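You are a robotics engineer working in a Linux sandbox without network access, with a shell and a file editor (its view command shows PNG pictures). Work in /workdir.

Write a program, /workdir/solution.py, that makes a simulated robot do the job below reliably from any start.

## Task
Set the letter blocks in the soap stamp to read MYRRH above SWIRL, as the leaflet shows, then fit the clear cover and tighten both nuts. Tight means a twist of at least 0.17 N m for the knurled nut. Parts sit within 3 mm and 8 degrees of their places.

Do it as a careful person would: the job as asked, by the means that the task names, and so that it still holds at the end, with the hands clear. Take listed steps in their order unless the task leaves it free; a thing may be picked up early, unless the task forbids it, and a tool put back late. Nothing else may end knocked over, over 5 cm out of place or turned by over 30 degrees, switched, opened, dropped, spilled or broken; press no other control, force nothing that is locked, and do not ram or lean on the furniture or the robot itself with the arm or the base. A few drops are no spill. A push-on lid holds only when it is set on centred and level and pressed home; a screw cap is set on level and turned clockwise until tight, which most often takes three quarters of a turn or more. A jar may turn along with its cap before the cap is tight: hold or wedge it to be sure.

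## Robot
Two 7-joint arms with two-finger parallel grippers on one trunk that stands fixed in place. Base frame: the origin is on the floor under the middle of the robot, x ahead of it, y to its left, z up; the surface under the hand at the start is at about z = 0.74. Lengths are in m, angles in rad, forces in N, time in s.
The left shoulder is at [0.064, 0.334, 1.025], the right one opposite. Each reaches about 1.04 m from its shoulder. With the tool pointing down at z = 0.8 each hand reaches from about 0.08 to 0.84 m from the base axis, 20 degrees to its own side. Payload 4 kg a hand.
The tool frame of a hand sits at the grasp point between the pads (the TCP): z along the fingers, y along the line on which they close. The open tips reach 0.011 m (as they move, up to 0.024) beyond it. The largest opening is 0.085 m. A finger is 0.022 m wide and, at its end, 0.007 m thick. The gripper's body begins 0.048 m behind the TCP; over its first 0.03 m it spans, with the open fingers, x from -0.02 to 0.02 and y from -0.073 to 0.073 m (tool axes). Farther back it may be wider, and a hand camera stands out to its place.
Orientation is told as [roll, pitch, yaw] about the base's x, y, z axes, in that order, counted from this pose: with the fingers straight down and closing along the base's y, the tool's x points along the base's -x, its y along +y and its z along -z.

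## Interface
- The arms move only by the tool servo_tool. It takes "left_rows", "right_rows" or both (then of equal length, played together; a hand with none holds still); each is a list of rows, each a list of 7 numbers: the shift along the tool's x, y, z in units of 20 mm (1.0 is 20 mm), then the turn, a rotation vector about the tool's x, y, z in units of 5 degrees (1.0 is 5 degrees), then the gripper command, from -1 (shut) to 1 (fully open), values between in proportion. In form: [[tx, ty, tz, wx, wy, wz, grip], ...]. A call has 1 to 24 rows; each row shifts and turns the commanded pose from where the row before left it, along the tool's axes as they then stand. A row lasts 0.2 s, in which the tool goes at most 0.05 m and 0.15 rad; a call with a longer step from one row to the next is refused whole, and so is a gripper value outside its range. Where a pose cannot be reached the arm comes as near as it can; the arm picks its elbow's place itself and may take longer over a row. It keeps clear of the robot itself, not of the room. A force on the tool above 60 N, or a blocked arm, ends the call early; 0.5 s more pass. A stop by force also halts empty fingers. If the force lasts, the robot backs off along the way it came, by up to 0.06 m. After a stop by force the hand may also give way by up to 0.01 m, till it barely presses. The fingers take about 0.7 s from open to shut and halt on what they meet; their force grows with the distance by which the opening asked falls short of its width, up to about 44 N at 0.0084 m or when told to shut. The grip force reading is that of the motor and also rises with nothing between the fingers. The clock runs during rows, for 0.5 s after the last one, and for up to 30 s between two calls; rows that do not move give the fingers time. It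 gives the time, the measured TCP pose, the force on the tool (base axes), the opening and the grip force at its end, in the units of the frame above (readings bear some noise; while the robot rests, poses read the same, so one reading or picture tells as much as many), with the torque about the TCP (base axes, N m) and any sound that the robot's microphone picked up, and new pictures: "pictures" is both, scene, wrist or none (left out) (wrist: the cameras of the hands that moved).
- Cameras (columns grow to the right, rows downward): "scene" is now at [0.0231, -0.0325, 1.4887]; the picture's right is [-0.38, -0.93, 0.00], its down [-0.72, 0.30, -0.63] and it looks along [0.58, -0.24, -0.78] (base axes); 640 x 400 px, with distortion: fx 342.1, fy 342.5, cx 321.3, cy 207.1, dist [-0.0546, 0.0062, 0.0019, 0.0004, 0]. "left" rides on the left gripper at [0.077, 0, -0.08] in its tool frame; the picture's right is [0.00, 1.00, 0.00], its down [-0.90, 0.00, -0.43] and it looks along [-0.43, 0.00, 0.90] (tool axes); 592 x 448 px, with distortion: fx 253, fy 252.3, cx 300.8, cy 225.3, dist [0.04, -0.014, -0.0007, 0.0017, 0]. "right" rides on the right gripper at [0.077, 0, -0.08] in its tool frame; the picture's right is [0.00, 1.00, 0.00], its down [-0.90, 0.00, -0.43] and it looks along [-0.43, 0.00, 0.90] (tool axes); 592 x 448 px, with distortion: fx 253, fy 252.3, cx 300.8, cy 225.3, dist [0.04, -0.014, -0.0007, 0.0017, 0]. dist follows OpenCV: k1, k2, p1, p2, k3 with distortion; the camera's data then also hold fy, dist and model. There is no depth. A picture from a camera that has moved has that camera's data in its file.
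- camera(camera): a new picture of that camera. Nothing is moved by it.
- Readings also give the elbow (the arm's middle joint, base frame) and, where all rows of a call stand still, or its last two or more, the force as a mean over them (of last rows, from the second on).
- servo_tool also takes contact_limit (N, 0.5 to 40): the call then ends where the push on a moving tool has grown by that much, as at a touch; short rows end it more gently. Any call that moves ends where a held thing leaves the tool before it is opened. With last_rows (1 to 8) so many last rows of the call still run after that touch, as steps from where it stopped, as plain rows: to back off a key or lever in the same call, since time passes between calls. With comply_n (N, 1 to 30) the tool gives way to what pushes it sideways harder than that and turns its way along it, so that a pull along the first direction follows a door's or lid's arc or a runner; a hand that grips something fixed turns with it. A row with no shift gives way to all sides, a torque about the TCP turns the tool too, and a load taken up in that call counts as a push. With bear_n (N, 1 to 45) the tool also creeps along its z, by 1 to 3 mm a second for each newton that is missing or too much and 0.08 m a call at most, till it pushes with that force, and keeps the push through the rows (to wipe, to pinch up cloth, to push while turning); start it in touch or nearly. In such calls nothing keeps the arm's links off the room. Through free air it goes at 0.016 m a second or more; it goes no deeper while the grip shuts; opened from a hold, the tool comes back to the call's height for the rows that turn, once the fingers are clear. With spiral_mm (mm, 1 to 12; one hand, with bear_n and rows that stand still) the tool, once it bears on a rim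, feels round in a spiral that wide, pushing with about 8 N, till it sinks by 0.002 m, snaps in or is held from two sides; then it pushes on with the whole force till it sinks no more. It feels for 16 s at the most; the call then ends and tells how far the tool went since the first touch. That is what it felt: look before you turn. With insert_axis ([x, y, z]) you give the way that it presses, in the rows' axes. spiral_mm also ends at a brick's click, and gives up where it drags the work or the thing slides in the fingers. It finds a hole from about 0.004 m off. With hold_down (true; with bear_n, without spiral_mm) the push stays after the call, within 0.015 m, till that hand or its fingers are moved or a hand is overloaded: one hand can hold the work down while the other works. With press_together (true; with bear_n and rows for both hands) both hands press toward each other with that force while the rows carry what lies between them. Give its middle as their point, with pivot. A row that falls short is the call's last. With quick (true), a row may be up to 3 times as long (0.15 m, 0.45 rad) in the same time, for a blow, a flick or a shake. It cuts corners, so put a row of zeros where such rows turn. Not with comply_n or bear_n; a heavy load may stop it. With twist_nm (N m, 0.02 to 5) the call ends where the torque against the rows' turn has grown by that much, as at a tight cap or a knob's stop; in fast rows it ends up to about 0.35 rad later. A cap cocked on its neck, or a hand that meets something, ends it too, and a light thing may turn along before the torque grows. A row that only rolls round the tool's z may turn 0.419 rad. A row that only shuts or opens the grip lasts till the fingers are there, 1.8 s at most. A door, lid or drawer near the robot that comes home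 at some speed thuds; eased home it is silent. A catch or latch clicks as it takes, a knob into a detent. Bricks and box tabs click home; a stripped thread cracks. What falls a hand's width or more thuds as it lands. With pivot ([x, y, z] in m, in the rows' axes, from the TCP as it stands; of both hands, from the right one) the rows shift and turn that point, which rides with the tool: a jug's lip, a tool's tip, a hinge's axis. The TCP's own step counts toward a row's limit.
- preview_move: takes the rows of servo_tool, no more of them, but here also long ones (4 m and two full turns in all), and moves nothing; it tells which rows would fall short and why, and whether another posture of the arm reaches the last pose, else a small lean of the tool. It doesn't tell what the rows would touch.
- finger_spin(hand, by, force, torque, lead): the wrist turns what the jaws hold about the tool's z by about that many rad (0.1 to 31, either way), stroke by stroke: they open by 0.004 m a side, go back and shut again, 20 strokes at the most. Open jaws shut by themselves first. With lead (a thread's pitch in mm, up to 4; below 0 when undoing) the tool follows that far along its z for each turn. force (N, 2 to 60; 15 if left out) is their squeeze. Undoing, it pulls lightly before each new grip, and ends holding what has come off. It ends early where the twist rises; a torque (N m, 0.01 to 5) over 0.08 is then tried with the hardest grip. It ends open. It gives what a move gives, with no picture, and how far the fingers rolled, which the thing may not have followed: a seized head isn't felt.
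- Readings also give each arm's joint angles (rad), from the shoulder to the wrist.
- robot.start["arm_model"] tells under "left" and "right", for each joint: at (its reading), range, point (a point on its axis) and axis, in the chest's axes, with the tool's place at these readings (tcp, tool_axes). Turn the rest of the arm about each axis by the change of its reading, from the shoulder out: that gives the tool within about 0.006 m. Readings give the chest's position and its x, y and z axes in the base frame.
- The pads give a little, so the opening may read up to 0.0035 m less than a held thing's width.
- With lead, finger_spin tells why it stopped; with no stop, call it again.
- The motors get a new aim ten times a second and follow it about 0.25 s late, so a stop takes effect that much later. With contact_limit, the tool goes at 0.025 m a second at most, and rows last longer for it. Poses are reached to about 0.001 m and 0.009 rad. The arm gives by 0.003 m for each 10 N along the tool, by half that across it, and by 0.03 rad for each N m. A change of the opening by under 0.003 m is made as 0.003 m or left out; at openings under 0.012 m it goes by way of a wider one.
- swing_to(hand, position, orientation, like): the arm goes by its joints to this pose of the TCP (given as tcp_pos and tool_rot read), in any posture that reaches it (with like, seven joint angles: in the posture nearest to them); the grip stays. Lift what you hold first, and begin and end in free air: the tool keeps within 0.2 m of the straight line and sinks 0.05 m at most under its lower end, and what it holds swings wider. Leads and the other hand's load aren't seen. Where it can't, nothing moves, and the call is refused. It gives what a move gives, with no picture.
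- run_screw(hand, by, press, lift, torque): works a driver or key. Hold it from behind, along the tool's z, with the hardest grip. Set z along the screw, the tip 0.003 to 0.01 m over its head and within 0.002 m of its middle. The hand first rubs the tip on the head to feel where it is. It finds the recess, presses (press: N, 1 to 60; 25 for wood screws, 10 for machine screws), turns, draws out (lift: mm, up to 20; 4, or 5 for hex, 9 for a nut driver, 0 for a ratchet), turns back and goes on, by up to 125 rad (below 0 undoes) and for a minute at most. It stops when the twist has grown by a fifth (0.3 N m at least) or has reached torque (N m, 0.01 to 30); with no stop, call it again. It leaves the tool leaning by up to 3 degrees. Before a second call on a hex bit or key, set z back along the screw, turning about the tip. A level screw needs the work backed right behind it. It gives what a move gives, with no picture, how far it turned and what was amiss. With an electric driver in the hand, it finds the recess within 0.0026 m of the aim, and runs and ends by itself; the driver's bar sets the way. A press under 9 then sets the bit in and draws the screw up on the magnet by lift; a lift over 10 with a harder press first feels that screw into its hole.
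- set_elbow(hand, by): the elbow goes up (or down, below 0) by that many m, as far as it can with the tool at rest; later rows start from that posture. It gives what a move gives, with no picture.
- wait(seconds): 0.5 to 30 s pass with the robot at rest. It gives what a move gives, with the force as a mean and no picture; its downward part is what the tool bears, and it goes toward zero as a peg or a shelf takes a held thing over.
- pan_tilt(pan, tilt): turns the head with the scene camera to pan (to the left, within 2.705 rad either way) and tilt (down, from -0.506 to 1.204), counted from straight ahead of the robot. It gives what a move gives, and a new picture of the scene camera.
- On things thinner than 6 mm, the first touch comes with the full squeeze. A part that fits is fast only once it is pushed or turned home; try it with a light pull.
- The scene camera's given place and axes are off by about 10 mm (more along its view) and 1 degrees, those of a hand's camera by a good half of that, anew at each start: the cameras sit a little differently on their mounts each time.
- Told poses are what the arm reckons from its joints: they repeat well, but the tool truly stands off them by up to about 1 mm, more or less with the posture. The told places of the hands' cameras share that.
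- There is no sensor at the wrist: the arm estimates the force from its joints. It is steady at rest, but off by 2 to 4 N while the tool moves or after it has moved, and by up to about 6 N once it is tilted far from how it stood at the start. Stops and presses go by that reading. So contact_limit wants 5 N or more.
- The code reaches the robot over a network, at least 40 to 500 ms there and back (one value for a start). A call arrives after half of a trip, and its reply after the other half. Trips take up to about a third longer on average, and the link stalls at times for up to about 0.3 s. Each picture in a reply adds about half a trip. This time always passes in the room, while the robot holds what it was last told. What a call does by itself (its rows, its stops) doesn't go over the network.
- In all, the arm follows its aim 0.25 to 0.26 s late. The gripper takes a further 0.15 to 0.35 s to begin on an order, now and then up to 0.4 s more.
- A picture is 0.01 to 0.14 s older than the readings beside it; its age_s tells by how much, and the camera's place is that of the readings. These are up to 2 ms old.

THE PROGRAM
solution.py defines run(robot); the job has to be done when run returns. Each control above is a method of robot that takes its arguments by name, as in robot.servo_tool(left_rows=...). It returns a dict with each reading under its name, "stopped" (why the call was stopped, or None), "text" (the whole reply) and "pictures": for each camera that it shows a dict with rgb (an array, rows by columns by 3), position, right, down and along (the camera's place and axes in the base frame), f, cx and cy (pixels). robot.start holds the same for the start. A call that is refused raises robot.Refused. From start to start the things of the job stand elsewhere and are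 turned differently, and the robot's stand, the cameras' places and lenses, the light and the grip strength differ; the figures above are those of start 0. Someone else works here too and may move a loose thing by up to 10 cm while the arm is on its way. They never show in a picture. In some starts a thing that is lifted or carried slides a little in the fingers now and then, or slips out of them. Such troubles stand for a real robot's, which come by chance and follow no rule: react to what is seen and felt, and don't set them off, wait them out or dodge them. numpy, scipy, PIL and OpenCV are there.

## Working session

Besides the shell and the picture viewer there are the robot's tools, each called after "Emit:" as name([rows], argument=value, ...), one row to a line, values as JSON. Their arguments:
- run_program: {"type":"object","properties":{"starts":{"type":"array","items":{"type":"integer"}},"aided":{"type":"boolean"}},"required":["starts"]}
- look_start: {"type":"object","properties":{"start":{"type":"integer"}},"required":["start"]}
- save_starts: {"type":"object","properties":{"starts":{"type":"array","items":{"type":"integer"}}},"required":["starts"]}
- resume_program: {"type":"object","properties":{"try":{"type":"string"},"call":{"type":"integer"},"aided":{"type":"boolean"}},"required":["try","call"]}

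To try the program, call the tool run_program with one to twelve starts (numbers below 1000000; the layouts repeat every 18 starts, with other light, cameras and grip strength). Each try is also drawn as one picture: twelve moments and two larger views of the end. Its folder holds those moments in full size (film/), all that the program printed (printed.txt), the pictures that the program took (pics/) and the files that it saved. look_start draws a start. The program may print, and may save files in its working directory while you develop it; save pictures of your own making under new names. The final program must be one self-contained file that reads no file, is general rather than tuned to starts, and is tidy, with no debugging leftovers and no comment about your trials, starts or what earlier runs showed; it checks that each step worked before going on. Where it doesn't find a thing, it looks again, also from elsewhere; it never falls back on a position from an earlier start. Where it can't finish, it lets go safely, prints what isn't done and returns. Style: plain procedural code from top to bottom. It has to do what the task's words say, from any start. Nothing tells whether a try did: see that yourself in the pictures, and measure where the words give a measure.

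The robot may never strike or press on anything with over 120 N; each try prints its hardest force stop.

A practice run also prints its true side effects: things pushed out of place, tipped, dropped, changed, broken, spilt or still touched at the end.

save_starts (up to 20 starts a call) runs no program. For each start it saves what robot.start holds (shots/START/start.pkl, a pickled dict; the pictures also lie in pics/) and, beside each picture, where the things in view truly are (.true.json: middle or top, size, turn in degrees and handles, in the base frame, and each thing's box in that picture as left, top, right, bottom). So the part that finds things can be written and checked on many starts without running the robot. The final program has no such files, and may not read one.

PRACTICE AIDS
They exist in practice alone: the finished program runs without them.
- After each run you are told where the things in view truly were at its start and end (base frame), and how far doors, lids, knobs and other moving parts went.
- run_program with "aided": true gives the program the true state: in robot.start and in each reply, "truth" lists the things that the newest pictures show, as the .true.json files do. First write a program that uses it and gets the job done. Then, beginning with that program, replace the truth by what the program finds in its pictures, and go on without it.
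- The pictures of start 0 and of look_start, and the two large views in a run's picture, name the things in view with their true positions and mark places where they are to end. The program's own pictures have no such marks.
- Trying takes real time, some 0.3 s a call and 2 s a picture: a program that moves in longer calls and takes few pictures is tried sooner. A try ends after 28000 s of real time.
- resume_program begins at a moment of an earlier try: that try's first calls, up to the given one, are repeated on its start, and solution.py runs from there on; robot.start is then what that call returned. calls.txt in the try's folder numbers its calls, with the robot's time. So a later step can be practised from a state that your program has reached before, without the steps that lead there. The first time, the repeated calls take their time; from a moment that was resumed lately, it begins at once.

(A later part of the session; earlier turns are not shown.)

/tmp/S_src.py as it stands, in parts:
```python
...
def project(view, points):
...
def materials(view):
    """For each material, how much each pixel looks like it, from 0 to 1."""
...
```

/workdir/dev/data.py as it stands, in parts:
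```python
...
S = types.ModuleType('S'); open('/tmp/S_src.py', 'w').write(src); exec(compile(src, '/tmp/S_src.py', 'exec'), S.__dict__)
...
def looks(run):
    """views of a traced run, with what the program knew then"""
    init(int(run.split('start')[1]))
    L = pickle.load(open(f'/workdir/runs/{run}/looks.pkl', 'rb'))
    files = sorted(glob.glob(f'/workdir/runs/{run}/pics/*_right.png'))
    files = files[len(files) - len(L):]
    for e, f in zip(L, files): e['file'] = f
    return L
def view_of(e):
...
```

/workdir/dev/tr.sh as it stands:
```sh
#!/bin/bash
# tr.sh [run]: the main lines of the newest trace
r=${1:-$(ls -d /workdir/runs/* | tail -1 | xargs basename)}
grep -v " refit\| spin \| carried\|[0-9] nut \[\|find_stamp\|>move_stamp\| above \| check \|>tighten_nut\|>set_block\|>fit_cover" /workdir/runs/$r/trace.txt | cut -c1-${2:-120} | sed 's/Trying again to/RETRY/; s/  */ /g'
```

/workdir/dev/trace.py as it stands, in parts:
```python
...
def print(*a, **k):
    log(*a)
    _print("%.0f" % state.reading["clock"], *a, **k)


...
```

Emit:
run_program(starts=[11,12,13,14,15,16,17,4])

```text
start 11: the program ran to its end; ended at 1344 s after 443 calls; force stops 0; side effects: none; picture: runs/038_start11/film.png
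truly, at the start (base frame, m): stamp body middle [0.588, -0.3, 0.768], turned -90.0 degrees; letter m block middle [0.744, -0.122, 0.754], turned 21.0 degrees; letter y block middle [0.787, -0.312, 0.754], turned 67.0 degrees; letter r block middle [0.648, -0.295, 0.754], turned -9.0 degrees; letter r block middle [0.481, -0.298, 0.754], turned 63.0 degrees; letter h block middle [0.472, -0.091, 0.754], turned 177.0 degrees; letter s block middle [0.751, -0.474, 0.754], turned 2.0 degrees; letter w block middle [0.55, -0.621, 0.754], turned -32.0 degrees; letter i block middle [0.546, -0.46, 0.754], turned -147.0 degrees; letter r block middle [0.796, -0.252, 0.754], turned 152.0 degrees; letter l block middle [0.505, -0.181, 0.754], turned 100.0 degrees; stamp cover middle [0.713, -0.3, 0.755], turned -87.0 degrees; knurled nut middle [0.784, -0.168, 0.748], turned -74.0 degrees; knurled nut middle [0.552, -0.407, 0.748], turned -43.0 degrees; letter t block middle [0.61, -0.436, 0.759], turned -90.0 degrees; letter u block middle [0.61, -0.482, 0.759], turned -90.0 degrees
truly, at the end (base frame, m): stamp body middle [0.385, -0.221, 0.768], turned 89.0 degrees; letter m block middle [0.367, -0.253, 0.76], turned 89.0 degrees; letter y block middle [0.367, -0.237, 0.76], turned 89.0 degrees; letter r block middle [0.367, -0.22, 0.76], turned 89.0 degrees; letter r block middle [0.367, -0.204, 0.76], turned 89.0 degrees; letter h block middle [0.368, -0.187, 0.76], turned 89.0 degrees; letter s block middle [0.403, -0.253, 0.76], turned 89.0 degrees; letter w block middle [0.403, -0.237, 0.76], turned 89.0 degrees; letter i block middle [0.403, -0.221, 0.76], turned 89.0 degrees; letter r block middle [0.403, -0.204, 0.76], turned 89.0 degrees; letter l block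 middle [0.404, -0.188, 0.76], turned 88.0 degrees; stamp cover middle [0.386, -0.22, 0.79], turned 89.0 degrees; knurled nut middle [0.385, -0.279, 0.791], turned 139.0 degrees; knurled nut middle [0.386, -0.163, 0.791], turned -43.0 degrees; spacer ring middle [0.546, 0.17, 0.745], turned -90.0 degrees; letter t block middle [0.61, -0.436, 0.759], turned -90.0 degrees
367 Trying again to set I in socket 8: the part slipped out of the fingers.
592 Trying again to fit the cover: the part slipped out of the fingers.
989 Trying again to tighten nut 2: the part slipped out of the fingers.
1336 Done: the stamp reads MYRRH above SWIRL, the cover is on and both nuts are tight.

start 12: the program ran to its end; ended at 579 s after 246 calls; force stops 0; side effects: none; picture: runs/038_start12/film.png
truly, at the start (base frame, m): stamp body middle [0.437, -0.246, 0.768], turned 141.0 degrees; letter m block middle [0.46, -0.078, 0.754], turned 164.0 degrees; letter y block middle [0.591, -0.595, 0.754], turned 87.0 degrees; letter r block middle [0.609, -0.167, 0.754], turned 164.0 degrees; letter r block middle [0.571, -0.637, 0.754], turned -77.0 degrees; letter h block middle [0.521, 0.076, 0.754], turned -120.0 degrees; letter s block middle [0.464, -0.543, 0.754], turned 67.0 degrees; letter w block middle [0.488, -0.348, 0.754], turned -166.0 degrees; letter i block middle [0.682, -0.173, 0.754], turned 156.0 degrees; letter r block middle [0.666, -0.463, 0.754], turned 66.0 degrees; letter l block middle [0.513, -0.093, 0.754], turned 15.0 degrees; stamp cover middle [0.64, -0.26, 0.755], turned 18.0 degrees; knurled nut middle [0.691, -0.116, 0.748], turned 64.0 degrees; knurled nut middle [0.713, -0.447, 0.748], turned -63.0 degrees; letter n block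 middle [0.56, -0.068, 0.759], turned -90.0 degrees; letter o block middle [0.56, -0.114, 0.759], turned -90.0 degrees
truly, at the end (base frame, m): stamp body middle [0.437, -0.246, 0.768], turned 141.0 degrees; letter m block middle [0.452, -0.281, 0.76], turned 140.0 degrees; letter y block middle [0.439, -0.271, 0.76], turned 141.0 degrees; letter r block middle [0.426, -0.26, 0.76], turned 141.0 degrees; letter r block middle [0.571, -0.637, 0.754], turned -77.0 degrees; letter h block middle [0.521, 0.076, 0.754], turned -120.0 degrees; letter s block middle [0.464, -0.543, 0.754], turned 67.0 degrees; letter w block middle [0.488, -0.348, 0.754], turned -166.0 degrees; letter i block middle [0.682, -0.173, 0.754], turned 156.0 degrees; letter r block middle [0.382, -0.358, 0.749], turned -121.0 degrees; letter l block middle [0.513, -0.093, 0.754], turned 15.0 degrees; stamp cover middle [0.64, -0.26, 0.755], turned 18.0 degrees; knurled nut middle [0.691, -0.116, 0.748], turned 64.0 degrees; knurled nut middle [0.713, -0.447, 0.748], turned -63.0 degrees; spacer ring middle [0.496, 0.22, 0.745], turned -90.0 degrees; letter u block middle [0.56, -0.432, 0.759], turned -90.0 degrees
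105 Trying again to set M in socket 1: the part slipped out of the fingers.
215 Trying again to set Y in socket 2: the part slipped out of the fingers.
301 Trying again to set R in socket 4: the part slipped out of the fingers.
414 Trying again to set R in socket 4: the part slipped out of the fingers.
572 Not done, as a block was not found. Still to do: set R in socket 4, and the steps after it.

start 13: the program ran to its end; ended at 1543 s after 547 calls; force stops 0; side effects: none; picture: runs/038_start13/film.png
truly, at the start (base frame, m): stamp body middle [0.435, -0.223, 0.768], turned -132.0 degrees; letter m block middle [0.747, -0.009, 0.754], turned -26.0 degrees; letter y block middle [0.461, -0.469, 0.754], turned 32.0 degrees; letter r block middle [0.494, -0.345, 0.754], turned 176.0 degrees; letter r block middle [0.721, -0.457, 0.754], turned -68.0 degrees; letter h block middle [0.791, -0.002, 0.754], turned -150.0 degrees; letter s block middle [0.635, -0.587, 0.754], turned -60.0 degrees; letter w block middle [0.494, -0.533, 0.754], turned -146.0 degrees; letter i block middle [0.537, -0.287, 0.754], turned 15.0 degrees; letter r block middle [0.496, -0.062, 0.754], turned -61.0 degrees; letter l block middle [0.708, -0.033, 0.754], turned -131.0 degrees; stamp cover middle [0.637, -0.244, 0.755], turned 47.0 degrees; knurled nut middle [0.421, -0.059, 0.748], turned 130.0 degrees; knurled nut middle [0.692, -0.37, 0.748], turned 115.0 degrees; dowelled rail middle [0.578, 0.37, 0.799], turned -90.0 degrees; dish slat middle [0.508, 0.57, 0.744], turned -87.0 degrees
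truly, at the end (base frame, m): stamp body middle [0.386, -0.221, 0.768], turned 90.0 degrees; letter m block middle [0.368, -0.253, 0.76], turned 90.0 degrees; letter y block middle [0.368, -0.237, 0.76], turned 90.0 degrees; letter r block middle [0.368, -0.22, 0.76], turned 90.0 degrees; letter r block middle [0.404, -0.204, 0.76], turned 90.0 degrees; letter h block middle [0.368, -0.188, 0.76], turned 90.0 degrees; letter s block middle [0.404, -0.253, 0.76], turned 90.0 degrees; letter w block middle [0.404, -0.237, 0.76], turned 90.0 degrees; letter i block middle [0.404, -0.221, 0.76], turned 90.0 degrees; letter r block middle [0.368, -0.204, 0.76], turned 90.0 degrees; letter l block middle [0.404, -0.188, 0.76], turned 90.0 degrees; stamp cover middle [0.386, -0.22, 0.79], turned -90.0 degrees; knurled nut middle [0.386, -0.163, 0.791], turned 52.0 degrees; knurled nut middle [0.386, -0.279, 0.791], turned 86.0 degrees; spacer ring middle [0.496, 0.22, 0.745], turned -90.0 degrees; letter u block middle [0.56, -0.432, 0.759], turned -90.0 degrees
201 Trying again to set R in socket 3: the part slipped out of the fingers.
415 Trying again to set H in socket 5: the part slipped out of the fingers.
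454 Trying again to set S in socket 6: the part slipped out of the fingers.
592 Trying again to set W in socket 7: the part slipped out of the fingers.
640 Trying again to set I in socket 8: the part slipped out of the fingers.
699 Trying again to set R in socket 9: the part slipped out of the fingers.
731 Trying again to set R in socket 9: the part slipped out of the fingers.
947 Trying again to tighten nut 1: the part slipped out of the fingers.
1261 Trying again to tighten nut 2: the part slipped out of the fingers.
1535 Done: the stamp reads MYRRH above SWIRL, the cover is on and both nuts are tight.

start 14: the program ran to its end; ended at 1264 s after 709 calls; force stops 0; side effects: none; picture: runs/038_start14/film.png
truly, at the start (base frame, m): stamp body middle [0.486, -0.232, 0.768], turned 51.0 degrees; letter m block middle [0.511, -0.337, 0.754], turned -25.0 degrees; letter y block middle [0.548, -0.359, 0.754], turned -12.0 degrees; letter r block middle [0.535, -0.455, 0.754], turned 54.0 degrees; letter r block middle [0.788, -0.598, 0.754], turned 171.0 degrees; letter h block middle [0.72, -0.244, 0.754], turned -160.0 degrees; letter s block middle [0.521, -0.616, 0.754], turned 53.0 degrees; letter w block middle [0.739, -0.674, 0.754], turned 23.0 degrees; letter i block middle [0.674, -0.009, 0.754], turned -65.0 degrees; letter r block middle [0.508, -0.671, 0.754], turned -128.0 degrees; letter l block middle [0.719, -0.07, 0.754], turned 8.0 degrees; stamp cover middle [0.669, -0.353, 0.755], turned 144.0 degrees; knurled nut middle [0.784, -0.382, 0.748], turned 73.0 degrees; knurled nut middle [0.729, -0.542, 0.748], turned -152.0 degrees; letter u block middle [0.61, -0.532, 0.759], turned -90.0 degrees; letter t block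 middle [0.61, -0.486, 0.759], turned -90.0 degrees
truly, at the end (base frame, m): stamp body middle [0.486, -0.232, 0.768], turned 51.0 degrees; letter m block middle [0.52, -0.217, 0.76], turned -129.0 degrees; letter y block middle [0.51, -0.23, 0.76], turned -129.0 degrees; letter r block middle [0.499, -0.243, 0.76], turned -129.0 degrees; letter r block middle [0.461, -0.233, 0.76], turned -129.0 degrees; letter h block middle [0.479, -0.268, 0.76], turned -129.0 degrees; letter s block middle [0.492, -0.194, 0.76], turned -129.0 degrees; letter w block middle [0.482, -0.208, 0.76], turned -129.0 degrees; letter i block middle [0.471, -0.22, 0.76], turned -129.0 degrees; letter r block middle [0.489, -0.255, 0.76], turned -129.0 degrees; letter l block middle [0.451, -0.246, 0.76], turned -129.0 degrees; stamp cover middle [0.544, -0.31, 0.755], turned -131.0 degrees; knurled nut middle [0.784, -0.382, 0.748], turned 73.0 degrees; knurled nut middle [0.729, -0.542, 0.748], turned -152.0 degrees; letter t block middle [0.61, -0.486, 0.759], turned -90.0 degrees; dowelled rail middle [0.628, 0.27, 0.799], turned -90.0 degrees
168 Trying again to set R in socket 4: the part slipped out of the fingers.
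433 Trying again to set I in socket 8: the part slipped out of the fingers.
592 Trying again to set L in socket 10: the part slipped out of the fingers.
626 Trying again to fit the cover: the part slipped out of the fingers.
1259 Not done, as a part was not found, however often it was looked for. Still to do: fit the cover, and the steps after it.

start 15: the program ran to its end; ended at 1611 s after 559 calls; force stops 0; side effects: none; picture: runs/038_start15/film.png
truly, at the start (base frame, m): stamp body middle [0.542, -0.356, 0.768], turned -90.0 degrees; letter m block middle [0.669, -0.123, 0.754], turned 48.0 degrees; letter y block middle [0.711, -0.476, 0.754], turned 41.0 degrees; letter r block middle [0.68, -0.523, 0.754], turned 160.0 degrees; letter r block middle [0.387, -0.523, 0.754], turned 113.0 degrees; letter h block middle [0.724, -0.257, 0.754], turned -167.0 degrees; letter s block middle [0.592, -0.716, 0.754], turned 133.0 degrees; letter w block middle [0.447, -0.271, 0.754], turned -153.0 degrees; letter i block middle [0.406, -0.252, 0.754], turned -141.0 degrees; letter r block middle [0.409, -0.307, 0.754], turned -176.0 degrees; letter l block middle [0.505, -0.204, 0.754], turned -22.0 degrees; stamp cover middle [0.65, -0.325, 0.755], turned -85.0 degrees; knurled nut middle [0.432, -0.177, 0.748], turned 157.0 degrees; knurled nut middle [0.432, -0.541, 0.748], turned -165.0 degrees; letter u block middle [0.56, -0.532, 0.759], turned -90.0 degrees; letter t block middle [0.56, -0.486, 0.759], turned -90.0 degrees
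truly, at the end (base frame, m): stamp body middle [0.384, -0.22, 0.768], turned 90.0 degrees; letter m block middle [0.366, -0.254, 0.76], turned 90.0 degrees; letter y block middle [0.366, -0.237, 0.76], turned 90.0 degrees; letter r block middle [0.366, -0.204, 0.76], turned 90.0 degrees; letter r block middle [0.402, -0.204, 0.76], turned 90.0 degrees; letter h block middle [0.366, -0.187, 0.76], turned 90.0 degrees; letter s block middle [0.402, -0.254, 0.76], turned 90.0 degrees; letter w block middle [0.402, -0.237, 0.76], turned 90.0 degrees; letter i block middle [0.402, -0.221, 0.76], turned 90.0 degrees; letter r block middle [0.366, -0.221, 0.76], turned 90.0 degrees; letter l block middle [0.401, -0.187, 0.76], turned 90.0 degrees; stamp cover middle [0.384, -0.22, 0.79], turned 91.0 degrees; knurled nut middle [0.383, -0.162, 0.791], turned 71.0 degrees; knurled nut middle [0.384, -0.278, 0.791], turned 13.0 degrees; letter t block middle [0.56, -0.486, 0.759], turned -90.0 degrees; dowelled rail middle [0.578, 0.27, 0.799], turned -90.0 degrees
160 Trying again to set R in socket 3: the part slipped out of the fingers.
319 Trying again to set R in socket 4: the part slipped out of the fingers.
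499 Trying again to set H in socket 5: the part slipped out of the fingers.
758 Trying again to set R in socket 9: the fingers did not close on the part as they should.
823 Trying again to set L in socket 10: the part slipped out of the fingers.
1020 Trying again to tighten nut 1: the part slipped out of the fingers.
1334 Trying again to tighten nut 2: the part slipped out of the fingers.
1603 Done: the stamp reads MYRRH above SWIRL, the cover is on and both nuts are tight.

start 16: the program ran to its end; ended at 1304 s after 469 calls; force stops 0; side effects: none; picture: runs/038_start16/film.png
truly, at the start (base frame, m): stamp body middle [0.579, -0.259, 0.768], turned -97.0 degrees; letter m block middle [0.551, -0.098, 0.754], turned 48.0 degrees; letter y block middle [0.558, -0.477, 0.754], turned 76.0 degrees; letter r block middle [0.635, -0.613, 0.754], turned 110.0 degrees; letter r block middle [0.477, -0.304, 0.754], turned -29.0 degrees; letter h block middle [0.721, -0.014, 0.754], turned 82.0 degrees; letter s block middle [0.487, -0.486, 0.754], turned 84.0 degrees; letter w block middle [0.425, -0.351, 0.754], turned -106.0 degrees; letter i block middle [0.751, -0.457, 0.754], turned 85.0 degrees; letter r block middle [0.497, -0.233, 0.754], turned 162.0 degrees; letter l block middle [0.738, -0.053, 0.754], turned -167.0 degrees; stamp cover middle [0.714, -0.26, 0.755], turned -94.0 degrees; knurled nut middle [0.739, -0.121, 0.748], turned -96.0 degrees; knurled nut middle [0.685, -0.606, 0.748], turned -66.0 degrees; letter n block middle [0.61, -0.068, 0.759], turned -90.0 degrees; letter o block middle [0.61, -0.114, 0.759], turned -90.0 degrees
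truly, at the end (base frame, m): stamp body middle [0.385, -0.218, 0.768], turned 90.0 degrees; letter m block middle [0.367, -0.251, 0.76], turned 90.0 degrees; letter y block middle [0.367, -0.235, 0.76], turned 90.0 degrees; letter r block middle [0.402, -0.202, 0.76], turned 90.0 degrees; letter r block middle [0.367, -0.202, 0.76], turned 90.0 degrees; letter h block middle [0.367, -0.186, 0.76], turned 90.0 degrees; letter s block middle [0.403, -0.252, 0.76], turned 90.0 degrees; letter w block middle [0.403, -0.235, 0.76], turned 90.0 degrees; letter i block middle [0.403, -0.219, 0.76], turned 90.0 degrees; letter r block middle [0.367, -0.218, 0.76], turned 90.0 degrees; letter l block middle [0.403, -0.186, 0.76], turned 90.0 degrees; stamp cover middle [0.385, -0.218, 0.79], turned 90.0 degrees; knurled nut middle [0.385, -0.16, 0.791], turned -100.0 degrees; knurled nut middle [0.385, -0.276, 0.791], turned 112.0 degrees; spacer ring middle [0.546, 0.22, 0.745], turned -90.0 degrees; letter u block middle [0.61, -0.432, 0.759], turned -90.0 degrees
97 Trying again to set M in socket 1: the part slipped out of the fingers.
324 Trying again to set H in socket 5: the part slipped out of the fingers.
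742 Trying again to tighten nut 1: the part slipped out of the fingers.
1296 Done: the stamp reads MYRRH above SWIRL, the cover is on and both nuts are tight.

start 17: the program ran to its end; ended at 1836 s after 694 calls; force stops 0; side effects: none; picture: runs/038_start17/film.png
truly, at the start (base frame, m): stamp body middle [0.549, -0.294, 0.768], turned -99.0 degrees; letter m block middle [0.474, -0.075, 0.754], turned -93.0 degrees; letter y block middle [0.728, -0.659, 0.754], turned -99.0 degrees; letter r block middle [0.423, -0.316, 0.754], turned 114.0 degrees; letter r block middle [0.461, -0.641, 0.754], turned 8.0 degrees; letter h block middle [0.448, -0.235, 0.754], turned 157.0 degrees; letter s block middle [0.368, -0.459, 0.754], turned 6.0 degrees; letter w block middle [0.471, -0.346, 0.754], turned -80.0 degrees; letter i block middle [0.727, -0.418, 0.754], turned -175.0 degrees; letter r block middle [0.414, -0.176, 0.754], turned 22.0 degrees; letter l block middle [0.436, 0.023, 0.754], turned 92.0 degrees; stamp cover middle [0.69, -0.3, 0.755], turned -112.0 degrees; knurled nut middle [0.357, -0.139, 0.748], turned 80.0 degrees; knurled nut middle [0.466, -0.439, 0.748], turned -171.0 degrees; letter u block middle [0.56, -0.482, 0.759], turned -90.0 degrees; spacer ring middle [0.491, 0.113, 0.745], turned -90.0 degrees
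truly, at the end (base frame, m): stamp body middle [0.385, -0.219, 0.768], turned 89.0 degrees; letter m block middle [0.366, -0.252, 0.76], turned 89.0 degrees; letter y block middle [0.367, -0.235, 0.76], turned 89.0 degrees; letter r block middle [0.367, -0.219, 0.76], turned 89.0 degrees; letter r block middle [0.403, -0.203, 0.76], turned 89.0 degrees; letter h block middle [0.367, -0.186, 0.76], turned 87.0 degrees; letter s block middle [0.402, -0.252, 0.76], turned 89.0 degrees; letter w block middle [0.402, -0.236, 0.76], turned 89.0 degrees; letter i block middle [0.403, -0.22, 0.76], turned 88.0 degrees; letter r block middle [0.367, -0.203, 0.76], turned 89.0 degrees; letter l block middle [0.403, -0.186, 0.76], turned 89.0 degrees; stamp cover middle [0.385, -0.219, 0.79], turned 89.0 degrees; knurled nut middle [0.386, -0.161, 0.791], turned 108.0 degrees; knurled nut middle [0.384, -0.277, 0.791], turned 9.0 degrees; letter t block middle [0.56, -0.437, 0.759], turned -90.0 degrees; letter u block middle [0.56, -0.483, 0.759], turned -90.0 degrees
152 Trying again to set Y in socket 2: the part slipped out of the fingers.
295 Trying again to set R in socket 3: the part slipped out of the fingers.
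396 Trying again to set R in socket 4: the part slipped out of the fingers.
583 Trying again to set H in socket 5: the part slipped out of the fingers.
742 Trying again to set S in socket 6: the part slipped out of the fingers.
792 Trying again to set W in socket 7: the part slipped out of the fingers.
866 Trying again to set I in socket 8: the part slipped out of the fingers.
1040 Trying again to set L in socket 10: the part slipped out of the fingers.
1064 Trying again to set L in socket 10: the part slipped out of the fingers.
1128 Trying again to fit the cover: the part slipped out of the fingers.
1158 Trying again to fit the cover: the fingers met something on their way down.
1257 Trying again to tighten nut 1: the part slipped out of the fingers.
1828 Done: the stamp reads MYRRH above SWIRL, the cover is on and both nuts are tight.

start 4: the program ran to its end; ended at 1376 s after 480 calls; force stops 0; side effects: none; picture: runs/038_start4/film.png
truly, at the start (base frame, m): stamp body middle [0.538, -0.408, 0.768], turned -90.0 degrees; letter m block middle [0.421, -0.211, 0.754], turned -12.0 degrees; letter y block middle [0.456, -0.539, 0.754], turned -124.0 degrees; letter r block middle [0.405, -0.727, 0.754], turned -15.0 degrees; letter r block middle [0.454, -0.432, 0.754], turned -84.0 degrees; letter h block middle [0.697, -0.243, 0.754], turned -39.0 degrees; letter s block middle [0.532, -0.719, 0.749], turned -57.0 degrees; letter w block middle [0.672, -0.638, 0.754], turned -43.0 degrees; letter i block middle [0.471, -0.111, 0.754], turned -46.0 degrees; letter r block middle [0.724, -0.668, 0.754], turned -72.0 degrees; letter l block middle [0.431, -0.322, 0.754], turned -95.0 degrees; stamp cover middle [0.646, -0.403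, 0.755], turned -92.0 degrees; knurled nut middle [0.634, -0.054, 0.748], turned -70.0 degrees; knurled nut middle [0.689, -0.709, 0.748], turned -101.0 degrees; spacer ring middle [0.491, 0.013, 0.745], turned -90.0 degrees; spacer ring middle [0.496, 0.07, 0.745], turned -90.0 degrees
truly, at the end (base frame, m): stamp body middle [0.384, -0.218, 0.768], turned 90.0 degrees; letter m block middle [0.366, -0.251, 0.76], turned 89.0 degrees; letter y block middle [0.366, -0.235, 0.76], turned 90.0 degrees; letter r block middle [0.402, -0.202, 0.76], turned 89.0 degrees; letter r block middle [0.366, -0.218, 0.76], turned 90.0 degrees; letter h block middle [0.366, -0.185, 0.76], turned 89.0 degrees; letter s block middle [0.402, -0.251, 0.76], turned 90.0 degrees; letter w block middle [0.402, -0.235, 0.76], turned 90.0 degrees; letter i block middle [0.402, -0.219, 0.76], turned 89.0 degrees; letter r block middle [0.366, -0.202, 0.76], turned 90.0 degrees; letter l block middle [0.402, -0.185, 0.76], turned 89.0 degrees; stamp cover middle [0.383, -0.217, 0.79], turned 90.0 degrees; knurled nut middle [0.384, -0.16, 0.791], turned -76.0 degrees; knurled nut middle [0.383, -0.276, 0.791], turned 133.0 degrees; dish slat middle [0.508, 0.42, 0.744], turned -88.0 degrees; letter t block middle [0.551, -0.532, 0.759], turned -93.0 degrees
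96 Trying again to set M in socket 1: the fingers did not close on the part as they should.
314 Trying again to set Y in socket 2: the part slipped out of the fingers.
521 Trying again to set W in socket 7: the part slipped out of the fingers.
585 Trying again to set R in socket 9: the part slipped out of the fingers.
1368 Done: the stamp reads MYRRH above SWIRL, the cover is on and both nuts are tight.
```

```bash
cd /workdir; grep -c "blocked" runs/038*/trace.txt; grep -h "ELBOW\|STOPPED" runs/038*/trace.txt | grep -v "left the" | cut -c1-200 | head; grep -c "high carry" runs/038*/trace.txt;  dev/tr.sh 038_start12 150 | tail -40 | head -30; echo; dev/tr.sh 038_start14 150 | awk '$1>600' | head -40
```

```text
runs/038_start11/trace.txt:0
runs/038_start12/trace.txt:0
runs/038_start13/trace.txt:0
runs/038_start14/trace.txt:0
runs/038_start15/trace.txt:0
runs/038_start16/trace.txt:0
runs/038_start17/trace.txt:0
runs/038_start4/trace.txt:0
runs/038_start11/trace.txt:1
runs/038_start12/trace.txt:0
runs/038_start13/trace.txt:3
runs/038_start14/trace.txt:2
runs/038_start15/trace.txt:9
runs/038_start16/trace.txt:1
runs/038_start17/trace.txt:8
runs/038_start4/trace.txt:7
 318.9 >take block face [ 0.3793 -0.338 0.749 ] -142 s0.83 turn 0.00 lean 0.00 room 0.047
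 329.1 >put_down block
 343.5 >rescue ('block', array([ 0.385, -0.34 , 0.749]))
 345.7 stray [ 0.448 -0.284 0.774] 0.38
 351.7 stray [ 0.394 -0.333 0.774] 0.55
 360.9 pinch [ 0.394 -0.333 0.7666] 65.0 0.04
 367.3 pinched [ 0.394 -0.3332 0.7789] 0.0156
 369.6 >put_down block
 388.9 >rescue ('block', array([ 0.385, -0.34 , 0.767]))
 390.9 stray [ 0.449 -0.283 0.774] 0.5
 397.1 stray [ 0.388 -0.341 0.774] 0.6
 408.0 pinch [ 0.388 -0.341 0.7666] 30.0 0.04
 413.4 pinched [ 0.3878 -0.3409 0.7665] 0.0156
 413.4 STOPPED stopped in row 2 (right hand): the held thing left the tool; the commanded pose is now the measured one [0.3874, -0.341, 0.775]
 414.3 RETRY set R in socket 4: the part slipped out of the fingers.
 442.0 >rescue ('block', array([ 0.387, -0.341, 0.774]))
 443.8 stray [ 0.449 -0.283 0.774] 0.53
 449.8 stray [ 0.375 -0.35 0.774] 0.3
 449.8 >rescue ('block', array([ 0.449, -0.283, 0.774]))
 451.7 stray [ 0.375 -0.349 0.774] 0.32
 457.7 stray [ 0.361 -0.352 0.774] 0.46
 466.0 pinch [ 0.3614 -0.352 0.7666] -210.0 0.04
 471.2 pinched [ 0.3611 -0.3519 0.7662] 0.0148
 473.5 >put_down block
 488.9 >rescue ('block', array([ 0.385, -0.36 , 0.767]))
 490.5 stray [ 0.43 -0.27 0.774] 0.66
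 496.1 >raise_up block face [ 0.388 -0.361 0.749] -30 s0.95
 502.3 >rescue ('block', array([ 0.43 , -0.27 , 0.774]))
 508.0 >raise_up block face [ 0.3881 -0.3612 0.749 ] -30 s0.96
 514.0 >rescue ('block', array([ 0.43 , -0.27 , 0.774]))

 607.3 >take cover upright [ 0.6678 -0.3525 0.746 ] 143 s0.92 turn 0.00 lean 0.00 room 0.072
 622.0 FORCED DROP cover [ 0.5 -0.251 0.851] rel [ 6. 24. 63.]
 625.7 RETRY fit the cover: the part slipped out of the fingers.
 631.2 >rescue ('cover', array([ 0.484, -0.232, 0.88 ]))
 633.2 stray [ 0.484 -0.252 0.774] 0.05
 633.2 >rescue ('cover', array([ 0.484, -0.232, 0.88 ]))
 635.3 stray [ 0.474 -0.263 0.774] 0.05
 635.3 >rescue ('cover', array([ 0.484, -0.232, 0.88 ]))
 637.5 stray [ 0.474 -0.263 0.774] 0.05
 637.5 >search ('gather', array([ 0.484, -0.232, 0.88 ]))
 719.9 >rescue ('cover', array([ 0.484, -0.232, 0.88 ]))
 724.5 stray [ 0.544 -0.301 0.774] 0.05
 724.5 >rescue ('cover', array([ 0.484, -0.232, 0.88 ]))
 726.6 stray [ 0.542 -0.302 0.774] 0.05
 726.6 >rescue ('cover', array([ 0.484, -0.232, 0.88 ]))
 728.7 stray [ 0.542 -0.302 0.774] 0.05
 728.7 >search ('gather', array([ 0.484, -0.232, 0.88 ]))
 809.6 >rescue ('cover', array([ 0.484, -0.232, 0.88 ]))
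 814.3 stray [ 0.542 -0.302 0.774] 0.05
 814.3 >rescue ('cover', array([ 0.484, -0.232, 0.88 ]))
 816.4 stray [ 0.542 -0.302 0.774] 0.05
 816.4 >rescue ('cover', array([ 0.484, -0.232, 0.88 ]))
 818.6 stray [ 0.542 -0.302 0.774] 0.05
 818.6 >search ('gather', array([ 0.484, -0.232, 0.88 ]))
 900.8 >rescue ('cover', array([ 0.484, -0.232, 0.88 ]))
 905.5 stray [ 0.542 -0.302 0.774] 0.05
 905.5 >rescue ('cover', array([ 0.484, -0.232, 0.88 ]))
 907.5 stray [ 0.542 -0.302 0.774] 0.05
 907.5 >rescue ('cover', array([ 0.484, -0.232, 0.88 ]))
 909.4 stray [ 0.542 -0.302 0.774] 0.05
 909.4 >search ('gather', array([ 0.484, -0.232, 0.88 ]))
 990.0 >rescue ('cover', array([ 0.484, -0.232, 0.88 ]))
 994.7 stray [ 0.474 -0.263 0.774] 0.05
 994.7 >rescue ('cover', array([ 0.484, -0.232, 0.88 ]))
 996.5 stray [ 0.484 -0.251 0.774] 0.05
 996.5 >rescue ('cover', array([ 0.484, -0.232, 0.88 ]))
 998.5 stray [ 0.542 -0.302 0.774] 0.05
 998.5 >search ('gather', array([ 0.484, -0.232, 0.88 ]))
 1079.2 >rescue ('cover', array([ 0.484, -0.232, 0.88 ]))
 1083.8 stray [ 0.484 -0.251 0.774] 0.05
```

```bash
cd /workdir/dev; cat crop.py; python3 crop.py 038_start14 625 730 0.53 -0.29 0.76 0.12
```

```text
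"""crop.py run t0 t1 x y z [half]: crops round a point from the looks between two times"""
from data import *
run, t0, t1, x, y, z = sys.argv[1], *map(float, sys.argv[2:7]); h = int(sys.argv[7]) if len(sys.argv) > 7 else 45
ims = []
for e in looks(run):
    if t0 <= e['clock'] <= t1:
        v = view_of(e); c = S.project(v, np.array([x, y, z]))
        if not S.in_picture(v, c): continue
        im = np.pad((v['rgb'] * 190).clip(0, 255).astype(np.uint8), ((h, h), (h, h), (0, 0)))[int(c[1]):int(c[1]) + 2 * h, int(c[0]):int(c[0]) + 2 * h]
        im = cv2.resize(im, (220, 220), interpolation=cv2.INTER_CUBIC); cv2.putText(im, '%.0f %s' % (e['clock'], e['who'][:18]), (2, 12), 0, 0.42, (255, 255, 0)); ims.append(im)
ims = ims[:18]; n = min(6, len(ims)); ims += [0 * ims[0]] * (-len(ims) % n)
Image.fromarray(np.vstack([np.hstack(ims[i:i + n]) for i in range(0, len(ims), n)])).save('/tmp/v.png')Traceback (most recent call last):
  File "/workdir/dev/crop.py", line 3, in <module>
    run, t0, t1, x, y, z = sys.argv[1], *map(float, sys.argv[2:7]); h = int(sys.argv[7]) if len(sys.argv) > 7 else 45
                                                                        ~~~^^^^^^^^^^^^^
ValueError: invalid literal for int() with base 10: '0.12'
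```

View /tmp/v.png

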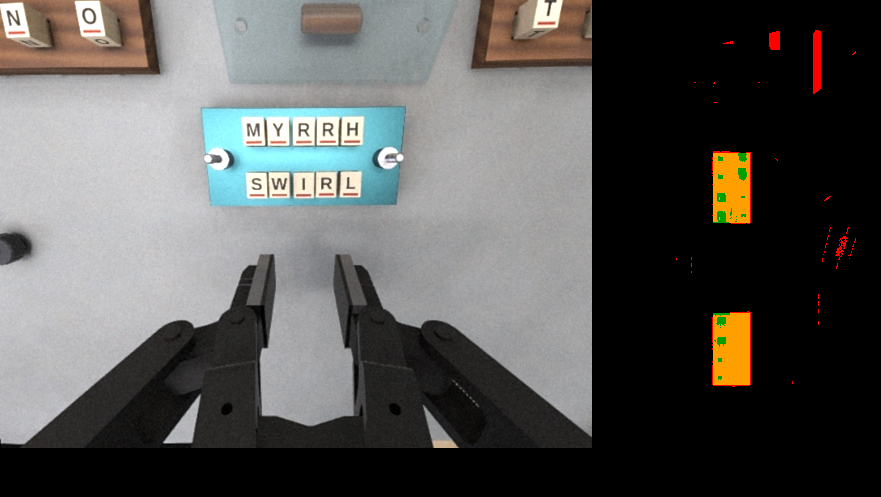

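```bash
cd /workdir/dev; python3 crop.py 038_start14 620 730 0.53 -0.29 0.76 140
```

```text
(no output)
```

View /tmp/v.png

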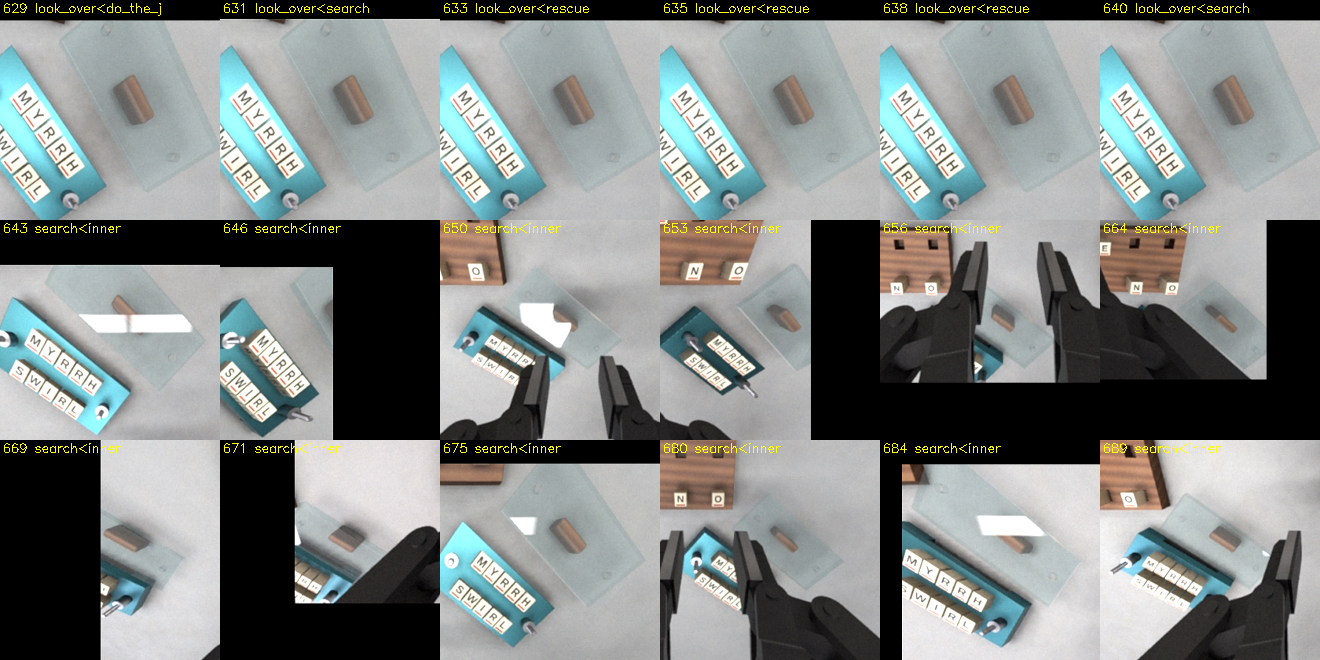

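```bash
cd /workdir/dev; ./tr.sh 038_start12 150 | awk '$1>290 && $1<320 || $1>505'; python3 crop.py 038_start12 335 530 0.385 -0.35 0.75 60
```

```text
 297.2 FORCED DROP block [ 0.413 -0.322 0.807] rel [-32. 76. 36.]
 301.3 RETRY set R in socket 4: the part slipped out of the fingers.
 317.1 >raise_up block face [ 0.3807 -0.339 0.749 ] -138 s0.91
 318.9 >take block face [ 0.3793 -0.338 0.749 ] -142 s0.83 turn 0.00 lean 0.00 room 0.047
 508.0 >raise_up block face [ 0.3881 -0.3612 0.749 ] -30 s0.96
 514.0 >rescue ('block', array([ 0.43 , -0.27 , 0.774]))
 519.7 >raise_up block face [ 0.3881 -0.3611 0.749 ] -29 s0.95
 525.5 >rescue ('block', array([ 0.43 , -0.27 , 0.774]))
 531.2 >raise_up block face [ 0.3879 -0.3613 0.749 ] -30 s0.96
 537.1 >rescue ('block', array([ 0.43 , -0.27 , 0.774]))
 542.9 >raise_up block face [ 0.3877 -0.3612 0.749 ] -31 s0.95
 548.8 >rescue ('block', array([ 0.43 , -0.27 , 0.774]))
 554.5 >raise_up block face [ 0.3881 -0.3613 0.749 ] -30 s0.95
 560.4 >rescue ('block', array([ 0.43 , -0.27 , 0.774]))
 565.9 >raise_up block face [ 0.3879 -0.3612 0.749 ] -30 s0.95
 571.8 Not done, as a block was not found. Still to do: set R in socket 4, and the steps after it.
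```

View /tmp/v.png

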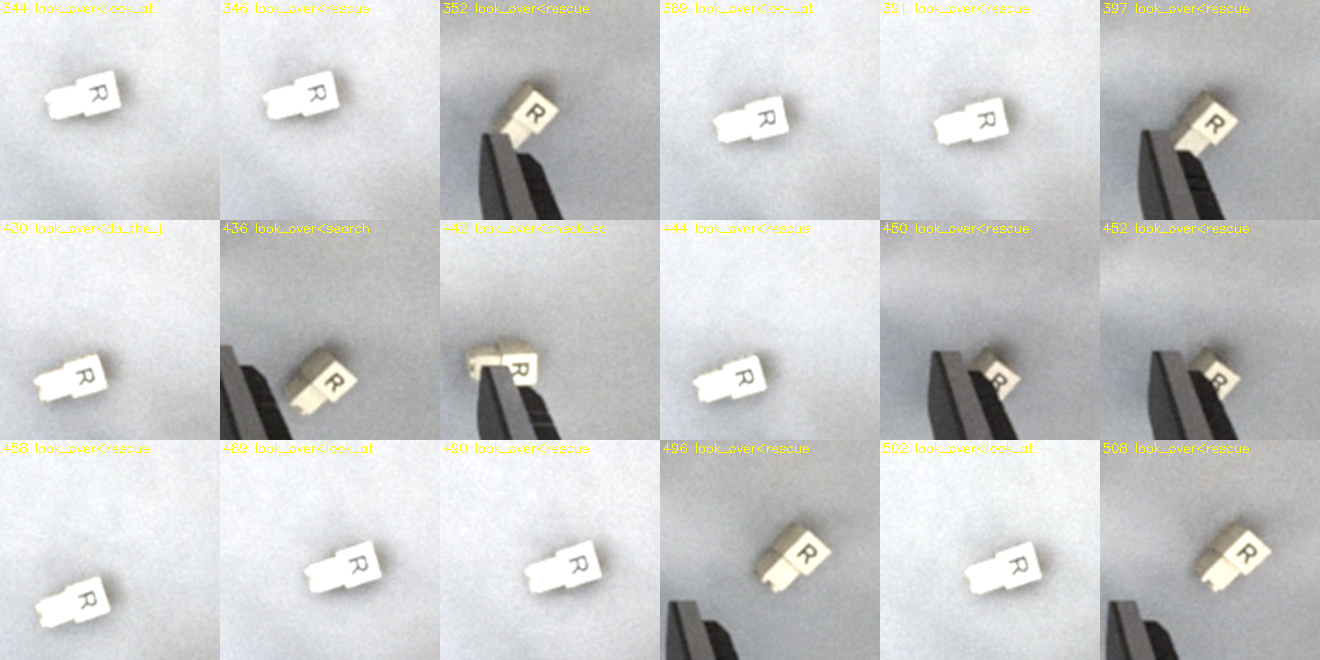

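```bash
cd /workdir; cat src/p2.py | sed -n 1,135p; sed -n 1,80p src/p3.py
```

```text
# ---------------------------------------------------------------- pictures

def aim_view(view, errors):
    """The view with the camera where it truly is, given these errors of its told place."""
    position, axes = view["told"]
    turn = Rotation.from_rotvec(errors[3:6]).as_matrix()
    return {**view, "position": position + axes @ errors[:3] - errors[6] * UP, "axes": axes @ turn}


def make_view(picture, blinds):
    """A picture with its camera and the solids that block its sight; the bare table is 1 in each colour."""
    told_axes = np.stack([picture["right"], picture["down"], picture["along"]], 1)
    view = aim_view({"rgb": picture["rgb"].astype(np.float32), "blinds": blinds,
                     "told": (np.array(picture["position"]), Rotation.from_matrix(told_axes).as_matrix()),
                     "focal": np.array([picture["f"], picture["fy"]]),
                     "centre": np.array([picture["cx"], picture["cy"]]),
                     "dist": np.array(picture["dist"], float)}, state.errors)
    pixels = project(view, plane_grid(0.24, 0.42, 0.004) + [0.55, -0.3, TABLE]).reshape(-1, 2)
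    pixels = pixels[in_picture(view, pixels)].astype(int)
    colours = view["rgb"][pixels[:, 1], pixels[:, 0]] if len(pixels) > 200 else view["rgb"].reshape(-1, 3)
    light = colours.mean(1)
    grey = (np.ptp(colours, axis=1) < 0.25 * light) & (light > 0.5 * np.percentile(light, 80))
    view["overexposed"] = ramp(smooth(view["rgb"][..., :2].min(2), 0.8), 235, 250)
    view["rgb"] /= np.median(colours[grey] if grey.any() else colours, axis=0).clip(1)
    return view


def look():
    """A view from the right hand, with the camera's told position brought in line with that of the tool."""
    picture = state.robot.camera(camera="right")["pictures"]["right"]
    state.camera_offsets.append(picture["position"] - to_base(tool_place(), CAMERA_MOUNT) - height_error())
    blinds = [to_base(tool_place(), solid) for solid in finger_solids(opening())]
    if flat_distance(tool_place("left")[0], tool_place()[0]) < 0.2:
        blinds += [to_base(tool_place("left"), solid) for solid in finger_solids(opening("left"))]
    if state.load:
        solids = [to_base(tool_place(), solid) for solid in state.load.solids]
        blinds += solids[:1] if state.load.thing.kind == "cover" else solids
    return make_view({**picture, "position": picture["position"] - np.median(state.camera_offsets, axis=0)}, blinds)


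def project(view, points):
    local = (np.asarray(points) - view["position"]) @ view["axes"]
    depth = np.maximum(local[..., 2], 0.005)
    x, y = local[..., 0] / depth, local[..., 1] / depth
    k1, k2, p1, p2, k3 = view["dist"]
    r2 = np.minimum(x * x + y * y, 3.0)
    radial = 1 + r2 * (k1 + r2 * (k2 + r2 * k3))
    bent = np.stack([x * radial + 2 * p1 * x * y + p2 * (r2 + 2 * x * x),
                     y * radial + 2 * p2 * x * y + p1 * (r2 + 2 * y * y)], -1)
    return bent * view["focal"] + view["centre"]


def on_level(view, pixel, z):
    """Where the ray through this pixel meets the level z."""
    bent = (np.asarray(pixel, float) - view["centre"]) / view["focal"]
    straight = cv2.undistortPoints(bent.reshape(1, 1, 2), np.eye(3), view["dist"]).ravel()
    ray = view["axes"] @ np.r_[straight, 1.0]
    return view["position"] + ray * (z - view["position"][2]) / min(ray[2], -0.05)


def in_picture(view, pixels, margin=2):
    rows, columns = view["rgb"].shape[:2]
    return ((pixels >= margin) & (pixels <= np.array([columns, rows]) - 1 - margin)).all(-1)


def sample(image, pixels):
    return map_coordinates(image, [pixels[..., 1], pixels[..., 0]], order=1, mode="nearest")


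def plane_grid(half_length, half_width, cell):
    """Points of the local x-y plane, as the pixels of a picture with x to the right and y up."""
    columns, rows = round(half_length / cell), round(half_width / cell)
    x, y = np.meshgrid(np.arange(-columns, columns + 1), np.arange(rows, -rows - 1, -1))
    return np.stack([x, y, 0 * x], -1) * cell


def remap(image, pixels):
    return cv2.remap(image, pixels.astype(np.float32), None, cv2.INTER_LINEAR)


def rectify(view, image, points):
    return remap(image, project(view, points))


def smooth(image, sigma):
    return cv2.GaussianBlur(image.astype(np.float32), (0, 0), sigma)


def tealness(view):
    red, green, blue = cv2.split(view["rgb"])
    return smooth((green + blue) / 2 - red, 0.7)


def materials(view):
    """For each material, how much each pixel looks like it, from 0 to 1."""
    if "materials" not in view:
        red, green, blue = cv2.split(smooth(view["rgb"], 0.8))
        light = (red + green + blue) / 3
        warm, ruddy = (red - blue) / (light + 0.1), (red - green) / (light + 0.1)
        grey = ramp(-np.abs(warm), -0.09, -0.05) * ramp(light, 0.45, 0.6) + 1e-3
        relative = light * smooth(grey, 18) / smooth(grey * light, 18).clip(1e-4)
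        around = cv2.morphologyEx(np.minimum(light, 1.1), cv2.MORPH_CLOSE, np.ones((61, 61), np.uint8)) + 1e-3
        wood = ramp(ruddy, 0.12, 0.3) * ramp(warm, 0.2, 0.4)
        sallow = ramp(warm - 1.2 * ruddy, 0.03, 0.09) * ramp(warm, 0.07, 0.15) * ramp(light, 0.2, 0.3)
        bright = np.maximum(ramp(relative, 1.12, 1.28) * ramp(warm, -0.01, 0.02), view["overexposed"])
        neutral = ramp(-np.maximum(np.abs(warm), np.abs(ruddy)), -0.2, -0.12)
        view["materials"] = {
            "teal": ramp(-warm, 0.15, 0.35) * ramp(light, 0.1, 0.2),
            "wood": wood,
            "cream": np.maximum(sallow, bright) * ramp(-ruddy, -0.16, -0.1),
            "dark": ramp(-light / around, -0.7, -0.6) * neutral,
            "dim": ramp(-light / around, -0.84, -0.76) * neutral,
            "darkness": -np.log(view["rgb"].mean(2) + 0.15),
            "paper": ramp(light, 1.0, 1.2) * ramp(warm, 0.0, 0.03) * ramp(-warm, -0.2, -0.14)}
    return view["materials"]


def ramp(values, low, high):
    return ((values - low) / (high - low)).clip(0, 1)


def finger_solids(width):
    """Convex pieces, in the tool frame, that enclose the fingers."""
    tip, inner = tip_reach(width), width / 2
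    pad = box((-0.0115, 0.0115), (inner, inner + 0.009), (tip - 0.038, tip))
    link = np.vstack([box((-0.016, 0.016), (inner, inner + 0.024), (tip - 0.05, tip - 0.033)),
                      box((-0.02, 0.02), (0.003, 0.075), (-0.06,))])
    return [pad, link, pad * [1, -1, 1], link * [1, -1, 1]]


def solids_mask(view, solids, grow=0):
    """The pixels that these convex solids cover."""
    mask = np.zeros(view["rgb"].shape[:2], np.uint8)
    for solid in solids:
        corners = np.round(project(view, solid).clip(-3000, 3000) * 8).astype(np.int32)
# ---------------------------------------------------------------- matching shapes

def peak_offset(before, peak, after):
    """Where a parabola through three evenly spaced values peaks, from the middle one."""
    bend = before - 2 * peak + after
    return float(np.clip((before - after) / (2 * bend), -0.5, 0.5)) if bend < 0 else 0.0


def best_match(view, image, pattern, guess, reach, turns, cell):
    """Shifts and turns a pattern on its level. Gives the best correlation and the place for it.

    pattern(place) draws the thing as seen from above in its own axes, with pixels of size cell.
    """
    results = []
    for turn in turns:
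        place = guess[0], about_z(turn) @ guess[1]
        drawing = pattern(place)
        steps = round(reach / cell)
        grid = plane_grid((drawing.shape[1] // 2 + steps) * cell, (drawing.shape[0] // 2 + steps) * cell, cell)
        scores = cv2.matchTemplate(rectify(view, image, to_base(place, grid)), drawing, cv2.TM_CCOEFF_NORMED)
        row, column = np.unravel_index(scores.argmax(), scores.shape)
        padded = np.pad(scores, 1, mode="reflect")
        x = column - steps + peak_offset(*padded[row + 1, column:column + 3])
        y = steps - row - peak_offset(*padded[row:row + 3, column + 1])
        results.append((float(scores.max()), to_base(place, [x * cell, y * cell, 0])))
    scores = [score for score, _ in results]
    best = int(np.argmax(scores))
    between = peak_offset(*scores[best - 1:best + 2]) if 0 < best < len(turns) - 1 else 0.0
    turn = np.interp(best + between, range(len(turns)), turns)
    return scores[best], (results[best][1], about_z(turn) @ guess[1])


def silhouette(view, place, parts, half_length, half_width, cell):
    """Convex parts, each with its shade, drawn where the camera sees them on the level of place."""
    canvas = np.zeros(plane_grid(half_length, half_width, cell).shape[:2], np.uint8)
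    middle = np.array(canvas.shape[::-1]) // 2
    eye = to_local(place, view["position"])
    for solid, shade in parts:
        rays = to_local(place, solid) - eye
        flat = eye[:2] - rays[:, :2] * eye[2] / np.minimum(rays[:, 2:], -0.01)
        corners = np.round((flat * [1, -1] / cell + middle) * 16).astype(np.int32)
        cv2.fillConvexPoly(canvas, cv2.convexHull(corners), 255 * shade, cv2.LINE_AA, 4)
    return smooth(canvas / 255, 1.0)


def patches(view, material, level, least_area, most_area, known=()):
    """The patches of a material that have such an area, as places on this level with x along their length.

    What lies behind the known solids is left out.
    """
    cell, kernel = 1.5 * MM, np.ones((3, 3), np.uint8)
    below = np.r_[on_level(view, view["centre"] - [0, 60], level)[:2], level]
    half = min(0.32, 1.3 * (view["position"][2] - level))
    grid = plane_grid(half, half, cell) + below
    mask = (rectify(view, materials(view)[material] * (1 - hidden_mask(view, known)), grid) > 0.5).astype(np.uint8)
    mask = cv2.morphologyEx(cv2.morphologyEx(mask, cv2.MORPH_CLOSE, kernel), cv2.MORPH_OPEN, kernel)
    _, labels, stats, _ = cv2.connectedComponentsWithStats(mask)
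    found = [grid[labels == label] for label in range(1, len(stats))
             if least_area < stats[label, 4] * cell ** 2 < most_area]
    return [(points.mean(0), about_z(heading(np.linalg.eigh(np.cov(points.T))[1][:, 2])))
            for points in found if not behind_leaflet(view, points.mean(0))]


def fully_seen(view, solids):
    """Whether these solids lie within the picture, and not behind the fingers."""
    inside = in_picture(view, project(view, np.vstack(solids))).all()
    return inside and not (solids_mask(view, solids) & hidden_mask(view)).any()


# ---------------------------------------------------------------- the leaflets

def paper_rim(view):
    """Points of the table's level along the lower rim of the paper that hangs into the picture."""
    paper = cv2.morphologyEx((materials(view)["paper"] > 0.5).astype(np.uint8), cv2.MORPH_CLOSE,
                             np.ones((7, 7), np.uint8))
    _, labels, stats, _ = cv2.connectedComponentsWithStats(paper)
    paper = np.isin(labels, 1 + np.flatnonzero((stats[1:, 1] < 3) & (stats[1:, 4] > 400)))
    rim = [on_level(view, (column, np.flatnonzero(paper[:, column])[-1] + 1), TABLE)
           for column in range(0, paper.shape[1], 2) if paper[:, column].any()]
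    return [point for point in rim if abs(point[1] - view["position"][1]) < 0.27]
```

```bash
cd /workdir/dev; cat > t40.py <<'EOF'
from data import *
rows=[]
for e in looks('038_start12'):
    if round(e['clock']) in (344,430,502,508):
        v=view_of(e); m=S.materials(v)
        raw=pic(e['file'])['rgb']
        c=S.project(v,np.array([0.385,-0.35,0.75])).astype(int)
        print(e['clock'], raw[c[1]-40:c[1]-30,c[0]:c[0]+10].reshape(-1,3).mean(0).round(), np.round(v['position'],3))
        rows.append(np.hstack([cv2.resize(x,(440,333),interpolation=cv2.INTER_AREA) for x in (raw,np.dstack([m['cream']*255]*3).astype(np.uint8),np.dstack([v['overexposed']*255]*3).astype(np.uint8))]))
Image.fromarray(np.vstack(rows[1:])).save('/tmp/v.png')
EOF
python3 t40.py
```

```text
343.5 [206. 191. 177.] [ 0.381 -0.332  0.951]
429.7 [208. 193. 179.] [ 0.384 -0.334  0.951]
502.3 [202. 188. 175.] [ 0.386 -0.353  0.95 ]
508.0 [165. 152. 139.] [ 0.433 -0.262  0.95 ]
```

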